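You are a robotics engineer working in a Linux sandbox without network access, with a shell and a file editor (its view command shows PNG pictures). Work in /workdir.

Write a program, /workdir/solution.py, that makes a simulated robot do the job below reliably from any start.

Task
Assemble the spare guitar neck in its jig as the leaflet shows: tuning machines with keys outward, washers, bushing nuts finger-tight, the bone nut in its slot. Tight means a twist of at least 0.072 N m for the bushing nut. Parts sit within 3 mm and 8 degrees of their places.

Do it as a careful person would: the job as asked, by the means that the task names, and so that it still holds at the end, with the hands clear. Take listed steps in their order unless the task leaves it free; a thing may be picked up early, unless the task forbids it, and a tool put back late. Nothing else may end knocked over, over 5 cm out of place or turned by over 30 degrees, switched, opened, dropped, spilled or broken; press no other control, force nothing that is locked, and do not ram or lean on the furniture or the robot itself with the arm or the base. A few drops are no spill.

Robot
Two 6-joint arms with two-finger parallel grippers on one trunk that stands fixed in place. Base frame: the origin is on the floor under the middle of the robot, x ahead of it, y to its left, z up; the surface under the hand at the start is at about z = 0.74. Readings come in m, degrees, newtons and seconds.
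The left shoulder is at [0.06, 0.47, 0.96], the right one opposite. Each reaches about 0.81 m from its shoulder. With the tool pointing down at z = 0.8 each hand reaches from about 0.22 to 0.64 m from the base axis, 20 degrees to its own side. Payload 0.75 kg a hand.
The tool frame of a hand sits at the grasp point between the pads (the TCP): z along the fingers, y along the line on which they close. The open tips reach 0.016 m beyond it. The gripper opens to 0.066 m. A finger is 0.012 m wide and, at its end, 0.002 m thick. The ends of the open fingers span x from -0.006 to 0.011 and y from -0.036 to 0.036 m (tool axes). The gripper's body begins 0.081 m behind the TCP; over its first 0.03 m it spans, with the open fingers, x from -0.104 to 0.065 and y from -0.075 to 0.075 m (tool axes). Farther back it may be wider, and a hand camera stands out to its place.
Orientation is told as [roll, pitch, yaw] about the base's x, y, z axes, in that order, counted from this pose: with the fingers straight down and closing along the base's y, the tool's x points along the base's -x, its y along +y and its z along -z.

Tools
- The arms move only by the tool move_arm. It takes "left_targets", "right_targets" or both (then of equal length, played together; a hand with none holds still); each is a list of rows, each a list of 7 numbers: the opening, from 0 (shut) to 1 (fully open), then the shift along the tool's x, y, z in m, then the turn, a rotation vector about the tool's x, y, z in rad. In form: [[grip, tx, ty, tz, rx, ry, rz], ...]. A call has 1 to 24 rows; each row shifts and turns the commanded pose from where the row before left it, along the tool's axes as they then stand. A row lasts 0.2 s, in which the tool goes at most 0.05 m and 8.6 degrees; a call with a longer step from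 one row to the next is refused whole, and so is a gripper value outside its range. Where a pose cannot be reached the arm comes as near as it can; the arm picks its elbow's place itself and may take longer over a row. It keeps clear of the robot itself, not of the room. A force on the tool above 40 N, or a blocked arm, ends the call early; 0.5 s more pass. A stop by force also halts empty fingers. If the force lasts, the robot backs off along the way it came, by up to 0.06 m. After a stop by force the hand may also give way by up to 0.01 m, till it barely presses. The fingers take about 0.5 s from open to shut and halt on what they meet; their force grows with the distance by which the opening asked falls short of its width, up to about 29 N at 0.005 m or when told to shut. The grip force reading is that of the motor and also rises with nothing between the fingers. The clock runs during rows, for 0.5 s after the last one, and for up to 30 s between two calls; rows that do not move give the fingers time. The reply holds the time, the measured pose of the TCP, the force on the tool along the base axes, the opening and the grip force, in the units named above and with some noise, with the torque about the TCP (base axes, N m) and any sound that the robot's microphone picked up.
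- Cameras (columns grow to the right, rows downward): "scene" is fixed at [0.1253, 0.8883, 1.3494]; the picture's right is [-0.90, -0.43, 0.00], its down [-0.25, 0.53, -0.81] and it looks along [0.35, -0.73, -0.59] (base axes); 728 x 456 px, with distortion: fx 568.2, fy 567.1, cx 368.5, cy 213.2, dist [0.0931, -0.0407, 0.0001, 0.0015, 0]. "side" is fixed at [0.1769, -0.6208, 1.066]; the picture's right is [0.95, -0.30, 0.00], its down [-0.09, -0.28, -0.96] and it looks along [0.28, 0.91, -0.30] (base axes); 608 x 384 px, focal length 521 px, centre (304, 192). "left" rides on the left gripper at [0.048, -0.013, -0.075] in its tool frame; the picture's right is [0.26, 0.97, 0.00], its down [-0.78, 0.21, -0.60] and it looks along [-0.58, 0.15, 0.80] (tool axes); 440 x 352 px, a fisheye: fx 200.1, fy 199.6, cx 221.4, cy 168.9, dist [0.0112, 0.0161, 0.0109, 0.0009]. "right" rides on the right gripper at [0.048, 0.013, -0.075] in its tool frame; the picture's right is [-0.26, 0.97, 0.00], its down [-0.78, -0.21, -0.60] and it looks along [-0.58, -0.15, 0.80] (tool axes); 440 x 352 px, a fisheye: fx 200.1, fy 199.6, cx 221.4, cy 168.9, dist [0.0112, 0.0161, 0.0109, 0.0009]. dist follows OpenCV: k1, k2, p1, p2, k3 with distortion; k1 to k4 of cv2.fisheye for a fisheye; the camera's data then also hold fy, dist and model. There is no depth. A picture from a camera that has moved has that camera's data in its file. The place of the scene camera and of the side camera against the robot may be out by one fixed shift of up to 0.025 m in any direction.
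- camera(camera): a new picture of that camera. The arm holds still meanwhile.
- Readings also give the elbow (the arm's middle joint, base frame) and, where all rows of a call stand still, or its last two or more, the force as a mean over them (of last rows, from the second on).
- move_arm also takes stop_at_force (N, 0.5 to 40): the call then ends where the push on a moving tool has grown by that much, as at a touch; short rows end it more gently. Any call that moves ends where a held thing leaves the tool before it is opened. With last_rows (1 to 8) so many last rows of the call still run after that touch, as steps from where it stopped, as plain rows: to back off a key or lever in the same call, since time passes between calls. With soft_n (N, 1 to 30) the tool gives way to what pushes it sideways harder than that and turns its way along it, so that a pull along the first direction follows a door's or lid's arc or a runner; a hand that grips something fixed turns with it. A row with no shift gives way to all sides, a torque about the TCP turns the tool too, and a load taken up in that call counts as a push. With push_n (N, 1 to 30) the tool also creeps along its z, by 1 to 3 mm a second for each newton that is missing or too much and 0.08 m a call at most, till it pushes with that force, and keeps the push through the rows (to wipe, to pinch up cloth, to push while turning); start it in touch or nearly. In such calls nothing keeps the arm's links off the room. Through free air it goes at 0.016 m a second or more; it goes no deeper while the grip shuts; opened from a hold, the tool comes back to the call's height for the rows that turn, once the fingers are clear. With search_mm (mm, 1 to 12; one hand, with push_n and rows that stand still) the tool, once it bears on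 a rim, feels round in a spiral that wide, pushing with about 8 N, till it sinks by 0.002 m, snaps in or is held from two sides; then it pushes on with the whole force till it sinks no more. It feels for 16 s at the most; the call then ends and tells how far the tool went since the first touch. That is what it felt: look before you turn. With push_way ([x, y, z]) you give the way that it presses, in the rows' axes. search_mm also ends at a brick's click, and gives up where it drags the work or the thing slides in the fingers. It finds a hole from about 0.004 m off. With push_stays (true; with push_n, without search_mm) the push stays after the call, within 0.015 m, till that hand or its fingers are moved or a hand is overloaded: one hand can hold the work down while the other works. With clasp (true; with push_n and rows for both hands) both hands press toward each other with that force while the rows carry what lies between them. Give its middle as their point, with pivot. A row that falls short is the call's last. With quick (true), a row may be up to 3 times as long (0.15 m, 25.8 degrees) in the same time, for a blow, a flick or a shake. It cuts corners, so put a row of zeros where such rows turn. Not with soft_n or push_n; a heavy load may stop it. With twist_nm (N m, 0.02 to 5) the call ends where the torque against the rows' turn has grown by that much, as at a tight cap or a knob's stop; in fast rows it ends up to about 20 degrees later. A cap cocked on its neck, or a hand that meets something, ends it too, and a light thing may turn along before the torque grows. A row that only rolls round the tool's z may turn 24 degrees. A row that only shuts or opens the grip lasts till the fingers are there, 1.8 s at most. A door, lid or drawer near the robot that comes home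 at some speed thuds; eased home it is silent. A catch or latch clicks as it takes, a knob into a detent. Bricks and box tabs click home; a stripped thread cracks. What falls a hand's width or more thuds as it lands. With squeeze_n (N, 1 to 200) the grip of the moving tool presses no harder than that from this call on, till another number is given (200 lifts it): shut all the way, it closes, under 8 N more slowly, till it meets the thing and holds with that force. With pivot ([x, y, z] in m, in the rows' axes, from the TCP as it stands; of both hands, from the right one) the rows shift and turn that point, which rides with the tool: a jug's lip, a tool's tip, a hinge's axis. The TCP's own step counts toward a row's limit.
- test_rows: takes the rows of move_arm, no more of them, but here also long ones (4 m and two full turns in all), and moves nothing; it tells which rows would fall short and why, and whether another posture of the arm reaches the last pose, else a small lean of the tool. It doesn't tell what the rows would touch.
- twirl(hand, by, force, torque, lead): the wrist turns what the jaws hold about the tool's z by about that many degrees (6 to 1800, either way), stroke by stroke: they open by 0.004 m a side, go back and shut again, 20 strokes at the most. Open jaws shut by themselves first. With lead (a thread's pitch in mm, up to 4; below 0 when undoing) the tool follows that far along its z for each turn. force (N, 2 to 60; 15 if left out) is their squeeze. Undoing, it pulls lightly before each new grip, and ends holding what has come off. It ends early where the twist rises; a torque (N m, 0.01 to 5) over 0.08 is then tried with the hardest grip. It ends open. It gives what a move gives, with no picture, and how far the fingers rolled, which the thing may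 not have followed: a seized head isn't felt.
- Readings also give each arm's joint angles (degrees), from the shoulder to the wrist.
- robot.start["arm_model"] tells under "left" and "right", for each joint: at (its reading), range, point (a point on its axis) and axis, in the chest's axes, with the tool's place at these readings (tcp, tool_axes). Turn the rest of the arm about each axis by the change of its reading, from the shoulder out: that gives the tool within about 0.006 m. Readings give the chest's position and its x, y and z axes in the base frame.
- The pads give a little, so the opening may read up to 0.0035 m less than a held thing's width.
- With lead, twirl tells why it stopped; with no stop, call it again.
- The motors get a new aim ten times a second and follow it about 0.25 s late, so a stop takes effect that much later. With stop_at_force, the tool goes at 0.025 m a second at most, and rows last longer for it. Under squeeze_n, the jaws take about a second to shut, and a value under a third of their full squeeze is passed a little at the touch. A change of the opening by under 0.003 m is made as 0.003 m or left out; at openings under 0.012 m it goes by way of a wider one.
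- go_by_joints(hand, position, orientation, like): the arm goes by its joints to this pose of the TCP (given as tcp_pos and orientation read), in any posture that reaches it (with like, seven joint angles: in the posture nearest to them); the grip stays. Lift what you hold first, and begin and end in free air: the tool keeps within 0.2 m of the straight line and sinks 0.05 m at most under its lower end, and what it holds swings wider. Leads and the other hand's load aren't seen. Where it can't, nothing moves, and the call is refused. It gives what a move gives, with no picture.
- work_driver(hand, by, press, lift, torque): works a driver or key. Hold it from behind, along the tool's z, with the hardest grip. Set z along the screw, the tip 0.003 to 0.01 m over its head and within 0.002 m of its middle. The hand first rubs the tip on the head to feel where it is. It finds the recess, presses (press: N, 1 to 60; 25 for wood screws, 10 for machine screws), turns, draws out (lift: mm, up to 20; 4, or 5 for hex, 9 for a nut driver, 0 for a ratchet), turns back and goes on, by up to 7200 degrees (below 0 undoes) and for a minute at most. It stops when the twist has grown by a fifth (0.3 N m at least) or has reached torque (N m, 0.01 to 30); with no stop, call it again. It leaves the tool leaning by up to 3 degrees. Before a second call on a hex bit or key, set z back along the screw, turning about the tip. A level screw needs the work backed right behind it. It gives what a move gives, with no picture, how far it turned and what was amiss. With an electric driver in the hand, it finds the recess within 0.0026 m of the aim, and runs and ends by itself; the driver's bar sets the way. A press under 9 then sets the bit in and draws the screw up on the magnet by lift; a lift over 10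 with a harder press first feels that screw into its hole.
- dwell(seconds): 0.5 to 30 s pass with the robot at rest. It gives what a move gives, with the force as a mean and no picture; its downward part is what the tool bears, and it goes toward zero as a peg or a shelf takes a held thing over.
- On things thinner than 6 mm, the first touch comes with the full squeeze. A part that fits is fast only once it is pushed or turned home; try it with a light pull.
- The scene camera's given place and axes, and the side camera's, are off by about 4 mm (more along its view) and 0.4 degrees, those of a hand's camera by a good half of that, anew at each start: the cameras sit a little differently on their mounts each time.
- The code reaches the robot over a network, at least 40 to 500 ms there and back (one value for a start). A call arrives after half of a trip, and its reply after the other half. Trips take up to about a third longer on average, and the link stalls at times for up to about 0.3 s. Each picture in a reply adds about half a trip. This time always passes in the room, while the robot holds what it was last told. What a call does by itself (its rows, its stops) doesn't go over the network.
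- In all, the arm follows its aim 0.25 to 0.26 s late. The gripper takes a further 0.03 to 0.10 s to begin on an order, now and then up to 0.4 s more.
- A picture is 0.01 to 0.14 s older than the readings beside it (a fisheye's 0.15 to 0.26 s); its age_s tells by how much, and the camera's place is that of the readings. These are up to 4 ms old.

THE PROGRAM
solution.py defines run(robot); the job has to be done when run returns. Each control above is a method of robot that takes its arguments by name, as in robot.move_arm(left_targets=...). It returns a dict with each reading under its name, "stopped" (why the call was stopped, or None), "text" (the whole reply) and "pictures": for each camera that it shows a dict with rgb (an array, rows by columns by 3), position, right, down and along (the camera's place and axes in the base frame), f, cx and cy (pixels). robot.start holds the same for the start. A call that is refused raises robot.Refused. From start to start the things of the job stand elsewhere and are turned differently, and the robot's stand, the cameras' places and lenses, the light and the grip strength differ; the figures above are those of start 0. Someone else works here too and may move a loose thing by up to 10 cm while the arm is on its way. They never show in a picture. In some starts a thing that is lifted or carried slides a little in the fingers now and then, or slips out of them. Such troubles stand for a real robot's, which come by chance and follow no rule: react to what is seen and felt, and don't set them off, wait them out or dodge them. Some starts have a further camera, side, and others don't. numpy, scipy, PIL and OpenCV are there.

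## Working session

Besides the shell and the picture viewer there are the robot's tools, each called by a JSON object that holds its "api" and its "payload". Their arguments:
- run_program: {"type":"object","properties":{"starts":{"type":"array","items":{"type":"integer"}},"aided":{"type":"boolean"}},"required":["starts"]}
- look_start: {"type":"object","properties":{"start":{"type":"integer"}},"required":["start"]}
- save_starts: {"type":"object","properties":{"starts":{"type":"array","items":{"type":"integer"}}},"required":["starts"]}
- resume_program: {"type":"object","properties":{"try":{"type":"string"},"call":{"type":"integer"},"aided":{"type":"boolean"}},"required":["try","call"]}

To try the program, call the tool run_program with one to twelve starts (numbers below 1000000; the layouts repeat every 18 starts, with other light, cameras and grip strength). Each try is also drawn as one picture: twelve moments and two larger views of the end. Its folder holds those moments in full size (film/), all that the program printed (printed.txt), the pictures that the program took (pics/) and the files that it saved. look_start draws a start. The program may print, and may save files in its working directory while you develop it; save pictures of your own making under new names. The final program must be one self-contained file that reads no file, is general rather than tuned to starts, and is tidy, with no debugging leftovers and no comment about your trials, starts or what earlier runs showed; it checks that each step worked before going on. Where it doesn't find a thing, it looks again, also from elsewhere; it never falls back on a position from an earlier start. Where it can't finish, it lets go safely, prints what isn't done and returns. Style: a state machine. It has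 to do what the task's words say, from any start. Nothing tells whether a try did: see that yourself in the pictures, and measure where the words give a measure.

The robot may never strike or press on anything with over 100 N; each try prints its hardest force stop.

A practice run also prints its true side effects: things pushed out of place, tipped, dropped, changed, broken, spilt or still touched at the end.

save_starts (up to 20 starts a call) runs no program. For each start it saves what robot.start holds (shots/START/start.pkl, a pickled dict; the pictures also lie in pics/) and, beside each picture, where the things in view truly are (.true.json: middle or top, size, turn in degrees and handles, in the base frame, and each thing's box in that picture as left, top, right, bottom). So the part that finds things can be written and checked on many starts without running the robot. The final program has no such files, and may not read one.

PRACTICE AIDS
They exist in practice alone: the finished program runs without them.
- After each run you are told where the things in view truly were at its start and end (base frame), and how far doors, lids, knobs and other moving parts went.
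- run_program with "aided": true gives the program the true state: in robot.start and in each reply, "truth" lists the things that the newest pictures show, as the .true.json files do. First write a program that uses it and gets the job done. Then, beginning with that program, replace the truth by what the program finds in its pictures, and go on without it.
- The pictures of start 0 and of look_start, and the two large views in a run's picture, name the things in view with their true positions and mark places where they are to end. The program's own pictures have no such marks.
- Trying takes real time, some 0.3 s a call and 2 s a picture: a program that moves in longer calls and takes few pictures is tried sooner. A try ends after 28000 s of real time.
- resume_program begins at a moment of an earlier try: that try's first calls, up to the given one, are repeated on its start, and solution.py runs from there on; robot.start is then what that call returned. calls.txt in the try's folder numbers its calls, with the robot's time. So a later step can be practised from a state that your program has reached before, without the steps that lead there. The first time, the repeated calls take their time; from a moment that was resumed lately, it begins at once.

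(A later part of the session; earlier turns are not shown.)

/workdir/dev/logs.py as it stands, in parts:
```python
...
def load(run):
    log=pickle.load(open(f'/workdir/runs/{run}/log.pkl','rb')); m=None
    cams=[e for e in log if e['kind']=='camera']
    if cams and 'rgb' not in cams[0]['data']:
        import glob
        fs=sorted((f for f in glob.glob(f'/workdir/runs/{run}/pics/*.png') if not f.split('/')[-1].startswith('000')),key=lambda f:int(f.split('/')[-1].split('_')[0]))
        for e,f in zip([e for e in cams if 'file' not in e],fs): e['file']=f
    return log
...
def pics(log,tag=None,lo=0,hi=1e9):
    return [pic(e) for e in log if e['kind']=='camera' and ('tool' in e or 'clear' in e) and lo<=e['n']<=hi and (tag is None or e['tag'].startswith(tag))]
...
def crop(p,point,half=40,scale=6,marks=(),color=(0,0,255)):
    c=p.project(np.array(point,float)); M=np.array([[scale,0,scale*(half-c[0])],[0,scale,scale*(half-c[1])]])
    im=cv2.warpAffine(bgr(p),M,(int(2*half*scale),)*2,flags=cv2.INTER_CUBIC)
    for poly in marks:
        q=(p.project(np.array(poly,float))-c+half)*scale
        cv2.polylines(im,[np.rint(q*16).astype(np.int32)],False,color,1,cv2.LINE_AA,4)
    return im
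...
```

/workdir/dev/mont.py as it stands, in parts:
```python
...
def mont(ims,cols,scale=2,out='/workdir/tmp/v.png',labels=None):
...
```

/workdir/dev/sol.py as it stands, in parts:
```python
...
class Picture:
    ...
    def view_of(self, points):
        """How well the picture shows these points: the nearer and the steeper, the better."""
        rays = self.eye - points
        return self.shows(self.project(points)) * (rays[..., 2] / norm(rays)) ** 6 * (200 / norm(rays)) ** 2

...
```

```bash
cd /workdir && cat > tmp/w.py <<'E'
from logs import *
log=load('066_start394'); ps=pics(log,None,758,875)
ims=[];lab=[]
c=np.array([-103.,-1,12])
for p in ps:
    q=p.view_of(c[None])[0]
    if q>0.05:
        ims.append(crop(p,c,22,7)); lab.append(p.n)
print(lab)
mont(ims[:15],5,1.0,labels=lab[:15])
E
dev/py tmp/w.py; cat src/d_arm.py
```

```text
[760, 762, 778, 780, 784, 786, 788, 790, 792, 794, 806, 814, 820, 824, 826, 839]


# ---------------------------------------------------------------- moving an arm

SAFE_HEIGHT, APPROACH = 80.0, 15.0
SHORTEST_REACH, LADEN_REACH, LONGEST_REACH = 140.0, 556.0, 597.0
GAZE = np.array([-0.2, 0.0, 0.98])
ROW_SHIFT, ROW_TURN = 42.0, np.radians(7.8)


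class Friction:
    """How far each joint comes to rest from its command, by its load and the way it last went; learnt as it goes."""

    def __init__(self):
        self.terms = np.radians([(0, 0, -0.28, 0), (0, 0.14, -0.28, -0.058), (0, 0.14, -0.3, -0.058),
                                 (0, 0.7, -0.2, 0), (0, 0.7, -0.22, 0), (0, 0.7, -0.35, 0)])
        spreads = np.radians([(0.1, 0, 0.1, 0)] + [(0.2, 0.02, 0.15, 0.015)] * 2 + [(0.1, 0.3, 0.1, 0.1)] * 3)
        self.covariance = np.array([np.diag(spread ** 2) for spread in spreads])

    @staticmethod
    def _features(torques, ways):
        return np.c_[np.ones(6), torques, ways, ways * np.abs(torques)]

    def lag(self, torques, ways):
        return (self.terms * self._features(torques, ways)).sum(1)

    def learn(self, torques, ways, lag, moved):
        surprise = np.clip(lag - self.lag(torques, ways), -0.006, 0.006)
        for joint, features in enumerate(self._features(torques, ways)):
            if moved[joint]:
                covariance = self.covariance[joint] + np.diag(np.radians([0.02, 0, 0.01, 0]) ** 2)
                gain = covariance @ features / (features @ covariance @ features + np.radians(0.08) ** 2)
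                self.terms[joint] += gain * surprise[joint]
                self.covariance[joint] = covariance - np.outer(gain, features @ covariance)


class Arm:
    """One arm, moved by the true pose of its tool in the world.

    While it has a load, held is that load's pose in the hand and width what the fingers read when they took it.
    """

    SLACK = np.radians([0.02, 0.02, 0.04, 0.12, 0.1, 0.2])
    RAMP = np.radians([0.3, 0.3, 0.5, 0.6, 0.6, 1.0])

    def __init__(self, robot, side, calibration):
        self.robot, self.side, self.calibration = robot, side, calibration
        self.friction, self.ways = Friction(), np.zeros(6)
        self.command, self.grip = read_pose(robot.start, side), 1.0
        self.load, self.held, self.width, self.calls = None, np.eye(4), 0.0, 0
        self._note(robot.start)

    def _note(self, reply):
        self.reply = reply
        self.aimed = self.joints = backward(self.side, read_pose(reply, self.side))
        self.opening = 1000 * reply[self.side + '_gripper_width']

    @property
    def pose(self):
        return self.calibration.tool(self.side, self.joints)

    @property
    def load_pose(self):
        return self.pose @ self.held

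    def creep(self, reply):
        """How the tool has crept on between its last move and a later reply."""
        return self.calibration.tool(self.side, backward(self.side, read_pose(reply, self.side))) @ inverse(self.pose)

    def reads(self, widths):
        return widths[0] < self.opening < widths[1]

    def seize(self, load, held):
        self.load, self.held, self.width = load, held, self.opening

    def holds(self):
        return self.load is not None and abs(self.opening - self.width) < 2.5

    def reaches(self, pose, strain=0.0):
        if self.stretch(pose) > LONGEST_REACH + strain:
            return False
        corners = carry(self.calibration.to_base(self.side) @ pose, HAND_CORNERS) - shoulder(self.side)
        in_stand = (corners @ (1, 0, 0.6) < 43) & (corners[:, 2] < -92)
        if in_stand.any() or norm(corners[:, :2]).min() < SHORTEST_REACH:
            return False
        joints = self.calibration.joints(self.side, pose, exact=False)
        return bool((joints > JOINT_RANGE[:, 0]).all() and (joints < JOINT_RANGE[:, 1] + strain / 170).all())

    def stretch(self, pose):
        """Distance from the shoulder to the wrist."""
        return norm(pose[:3, 3] - HAND_LENGTH * pose[:3, 2] - self.calibration.shoulder(self.side))

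    def bearing(self, point):
        """Direction from the shoulder to a point, seen from above."""
        way = np.asarray(point)[:2] - self.calibration.shoulder(self.side)[:2]
        return np.degrees(np.arctan2(way[1], way[0]))

    def least_lean(self, poses_for):
        """The smallest lean of the tool with which it reaches all the poses that poses_for gives for that lean."""
        return next((lean for lean in range(0, 46, 2) if all(map(self.reaches, poses_for(lean)))), np.inf)

    def within_reach(self, pose):
        """The pose, drawn toward the shoulder as far as the arm's length asks."""
        excess = max(self.stretch(pose) - LONGEST_REACH, 0.0)
        way = pose[:3, 3] - HAND_LENGTH * pose[:3, 2] - self.calibration.shoulder(self.side)
        return shift(*-1.05 * excess * way[:2] / norm(way[:2])) @ pose

    def rows_to(self, commands, opening=None):
        """Rows that take the command through these joint angles, split where a step is too long."""
        self.grip = self.grip if opening is None else opening / FULL_OPENING
        rows = []
        for joints in commands:
            start, whole = self.command, step_between(self.command, forward(self.side, joints))
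            count = int(max(norm(whole[:3]) / ROW_SHIFT, norm(whole[3:]) / ROW_TURN)) + 1
            for index in range(1, count + 1):
                pose = nudge(start, whole * index / count)
                step = step_between(np.eye(4), inverse(self.command) @ pose)
                rows.append([self.grip, *map(float, step[:3] / 1000), *map(float, step[3:])])
                self.command = pose
        return rows

    def still(self, count):
        return [[self.grip, 0.0, 0.0, 0.0, 0.0, 0.0, 0.0]] * count

    def send(self, rows, **options):
        for first in range(0, len(rows), 24):
            self.calls += 1
            try:
                self._note(self.robot.move_arm(**{self.side + '_targets': rows[first:first + 24]}, **options))
            except self.robot.Refused:
                self.stay()
                raise
            if self.reply['stopped']:
                reason = self.reply['stopped']
                self.stay()
                raise Stopped(reason)

    def lag(self, joints):
        return self.friction.lag(self.calibration.torques(self.side, joints), self.ways)

    def stay(self):
        """Command the arm to remain where it is, without pressing on anything."""
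        self.ways = np.zeros(6)
        try:
            self.anchor(forward(self.side, self.joints - self.lag(self.joints)))
        except self.robot.Refused:
            self.command = read_pose(self.reply, self.side)

    def anchor(self, command):
        """Give the robot the command in absolute terms, so that both sides agree on it."""
        angles = Rotation.from_matrix(command[:3, :3] @ DOWN[:3, :3].T).as_euler('xyz', degrees=True)
        self._note(self.robot.go_by_joints(hand=self.side, position=[float(value) for value in command[:3, 3] / 1000],
                                           orientation=[float(angle) for angle in angles],
                                           like=self.reply[self.side + '_joint angles']))
        self.command, self.calls = command, 0

    def commands_for(self, path, onward=False):
        """Commands under which the joints, with their sag and friction, read as on this path.

        On an onward move, joints that keep their direction also keep the lag that they have.
        """
        held, commands = self.aimed, []
        rest = held - backward(self.side, self.command) - self.lag(held)
        for joints in path:
            change = joints - held
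            steady = (change * self.ways > 0) & (onward | (rest == 0))
            moving = steady | (np.abs(change) > self.SLACK)
            self.ways = np.where(moving, np.sign(change), self.ways)
            held, rest = np.where(moving, joints, held), np.where(moving & ~steady, 0.0, rest)
            commands.append(held - self.lag(held) - rest)
        return commands

    def follow(self, path, opening=None, free=True, pause=1, lead=0, **options):
        """Take the joints along a path, lead rows after the fingers. A move through free air teaches the friction."""
        before, rows = self.joints, self.rows_to(self.commands_for(path), opening)
        self.send(self.still(lead) + rows + self.still(pause), **options)
        if free:
            self._learn(before)
        else:
            self.aimed = path[-1]

    def _learn(self, before):
        self.friction.learn(self.calibration.torques(self.side, self.joints), self.ways,
                            self.joints - backward(self.side, self.command),
                            (self.joints - before) * self.ways > 3 * self.SLACK)

    def line(self, start, end, pace=30.0):
        """Joint angles along a straight line between two poses, pace mm apart at the most."""
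        step = step_between(start, end)
        count = int(max(norm(step[:3]) / pace, norm(step[3:]) / np.radians(pace / 4.5))) + 1
        return [self.calibration.joints(self.side, self.within_reach(nudge(start, step * index / count)))
                for index in range(1, count + 1)]

    def eased(self, path):
        """The path with a slow end, which makes the joints come to rest alike each time."""
        change = path[-1] - (path[-2] if len(path) > 1 else self.aimed)
        ramp = np.clip(change, -self.RAMP, self.RAMP)
        return path[:-1] + [path[-1] - ramp * share for share in (1, 2 / 3, 1 / 3, 0)]

    def slide(self, pose, opening=None, pace=30.0):
        self.follow(self.eased(self.line(self.calibration.tool(self.side, self.aimed), pose, pace)), opening)

    def work(self, poses, opening=None, pace=4.0, **options):
        """Aim the tool along poses while it touches something; the soft joints press by what it falls short."""
        starts = [self.calibration.tool(self.side, self.aimed)] + poses[:-1]
        path = [joints for start, end in zip(starts, poses) for joints in self.line(start, end, pace)]
        self.follow(path, opening, False, **options)

    def sink(self, pose, pace=2.0):
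        """Go on slowly, straight down from a landing."""
        path = self.line(shift(z=(self.pose - pose)[2, 3]) @ pose, pose, pace)
        self.send(self.rows_to(self.commands_for(path, onward=True)) + self.still(1))

    def standoff(self, pose, height=APPROACH, point=TIP):
        """A pose above this one, turned about a point of the tool so that every joint has to move on the way down.

        Joints that have just moved some way come to rest most alike. Down on the table, the turn does not add to a
        large roll of the forearm.
        """
        centre = carry(pose, point)
        way = -1 if centre[2] < 15 and self.calibration.joints(self.side, pose, exact=False)[3] > np.radians(25) else 1
        axis = carry(turn(Z, self.bearing(centre)), (way, -1, way))
        return shift(*centre + height * Z) @ turn(axis, 0.2 * height) @ shift(*-centre) @ pose

    def glide(self, pose, free=True):
        """A short move, which the robot makes in one smooth sweep."""
        before, commands = self.joints, self.commands_for([self.calibration.joints(self.side, pose)])
        try:
            self.anchor(forward(self.side, commands[0]))
            self.send(self.still(1))
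        except self.robot.Refused:
            self.send(self.rows_to(commands) + self.still(1))
        if free:
            self._learn(before)

    def approach(self, pose, point=TIP):
        """Come to rest just above a pose, with every joint already on its way there."""
        if self.stretch(pose) > LONGEST_REACH + 6:
            raise Trouble(f'the {self.side} arm does not reach that far')
        first = self.standoff(pose, APPROACH, point)
        if norm(step_between(self.pose, first) * [1, 1, 1, 200, 200, 200]) > 5:
            self.glide(first)
        self.glide(self.standoff(pose, APPROACH / 2, point))

    def land(self, pose, tolerance=0.7, press=0.0, tries=4):
        """Come down on a pose from above, anew till the readings put the fingertips within tolerance.

        With press, the tool aims that much deeper, so as to be sure to touch what lies there.
        """
        aim = shift(z=-press) @ pose
        for attempt in range(tries):
            self.approach(aim)
            self.glide(aim, free=False)
            miss = carry(self.pose, TIP) - carry(pose, TIP)
            if norm([miss[0], miss[1], 0.5 * (miss[2] - np.clip(miss[2], -press, 0))]) < tolerance * (1 + attempt / 4):
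                break
            aim = shift(*-0.4 * np.clip(miss, -2, 2) * [1, 1, not press and miss[2] < 2]) @ aim
        return miss

    def bulk(self, pose):
        """Points on the outside of the hand and its load."""
        points = hand_points(self.side, round(self.opening))[0]
        return carry(pose, points if self.load is None else np.r_[points, carry(self.held, self.load.corners)])

    def aloft(self, pose):
        """The pose, raised till the hand and its load pass over everything on the table."""
        return self.within_reach(shift(z=max(SAFE_HEIGHT - self.bulk(pose)[:, 2].min(), 0.0)) @ pose)

    def sweep(self, start, end, pace):
        """Poses through which the tool passes when each joint turns evenly from one pose to another."""
        first, last = (self.calibration.joints(self.side, pose) for pose in (start, end))
        count = int(max(norm(end[:3, 3] - start[:3, 3]) / pace, np.abs(last - first).max() / np.radians(pace / 5))) + 1
        return [self.calibration.tool(self.side, joints) for joints in np.linspace(first, last, count + 1)]

    def pass_through(self, poses, heights, goal, opening, pace):
        """Go straight up or down to the first height, over these poses at their heights, and straight on to a goal."""
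        if self.calls > 12 and abs(heights[0] - self.pose[2, 3]) < 1:
            self.anchor(self.command)
        poses = [self.within_reach(shift(z=height - pose[2, 3]) @ pose) for pose, height in zip(poses, heights)]
        path = self.line(self.pose, poses[0], pace) if abs(heights[0] - self.pose[2, 3]) > 1 else []
        path += [self.calibration.joints(self.side, pose) for pose in poses[1:]]
        if abs(heights[-1] - goal[2, 3]) > 1:
            path += self.line(poses[-1], goal, 0.6 * pace)
        self.follow(self.eased(path), opening)

    def travel(self, goal, opening=None, pace=36.0):
        """Go up, across at a safe height and down to a pose."""
        start, end = self.aloft(self.pose), self.aloft(goal)
        poses = self.sweep(start, end, pace)
        slope = np.linspace(start[2, 3], end[2, 3], len(poses))
        heights = np.maximum([self.aloft(pose)[2, 3] for pose in poses], slope)
        self.pass_through(poses, heights, goal, opening, pace)

    def bear(self, mass):
        """From now on the hand carries this mass in kg."""
        self.calibration.loads[self.side] = mass
        self.ways = np.zeros(6)

    def gazing(self, point, distance, yaw, lean):
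        """The pose of a leaning tool from which its camera sees a point between the fingers."""
        tool = pointing(yaw, lean)
        return shift(*point - carry(tool, self.calibration.mount(self.side)[:3, 3] + distance * GAZE)) @ tool

    def vantage(self, point, distance, yaw):
        """A pose from which the camera sees a point as steeply and as near that yaw as it can."""
        turned = wrap(self.bearing(point) - yaw)
        for _, share, lean in sorted((abs(lean + 8) + 0.4 * abs(share * turned), share, lean)
                                     for share in (0, 0.5, 1) for lean in range(-24, 49, 4)):
            pose = self.gazing(point, distance, yaw + share * turned, lean)
            if self.reaches(pose) and self.aloft(pose)[2, 3] < pose[2, 3] + 15:
                return self.aloft(pose)
        return None

    def watch(self, point, distance, yaw, opening=FULL_OPENING):
        """Take the camera to see a point; tells whether it could."""
        pose = self.vantage(np.asarray(point, float), distance, yaw)
        if pose is not None:
            self.travel(pose, opening)
        return pose is not None

    def set_opening(self, opening, **options):
        self.grip = opening / FULL_OPENING
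        self.send(self.still(3), **options)

    def picture(self):
        picture = Picture(self.robot.camera(camera=self.side)['pictures'][self.side])
        picture.side, picture.joints, picture.opening = self.side, self.joints, self.opening
        picture.pose = self.calibration.camera(self.side, self.joints)
        hide_fingers(picture, self.pose, self.opening)
        return picture
```

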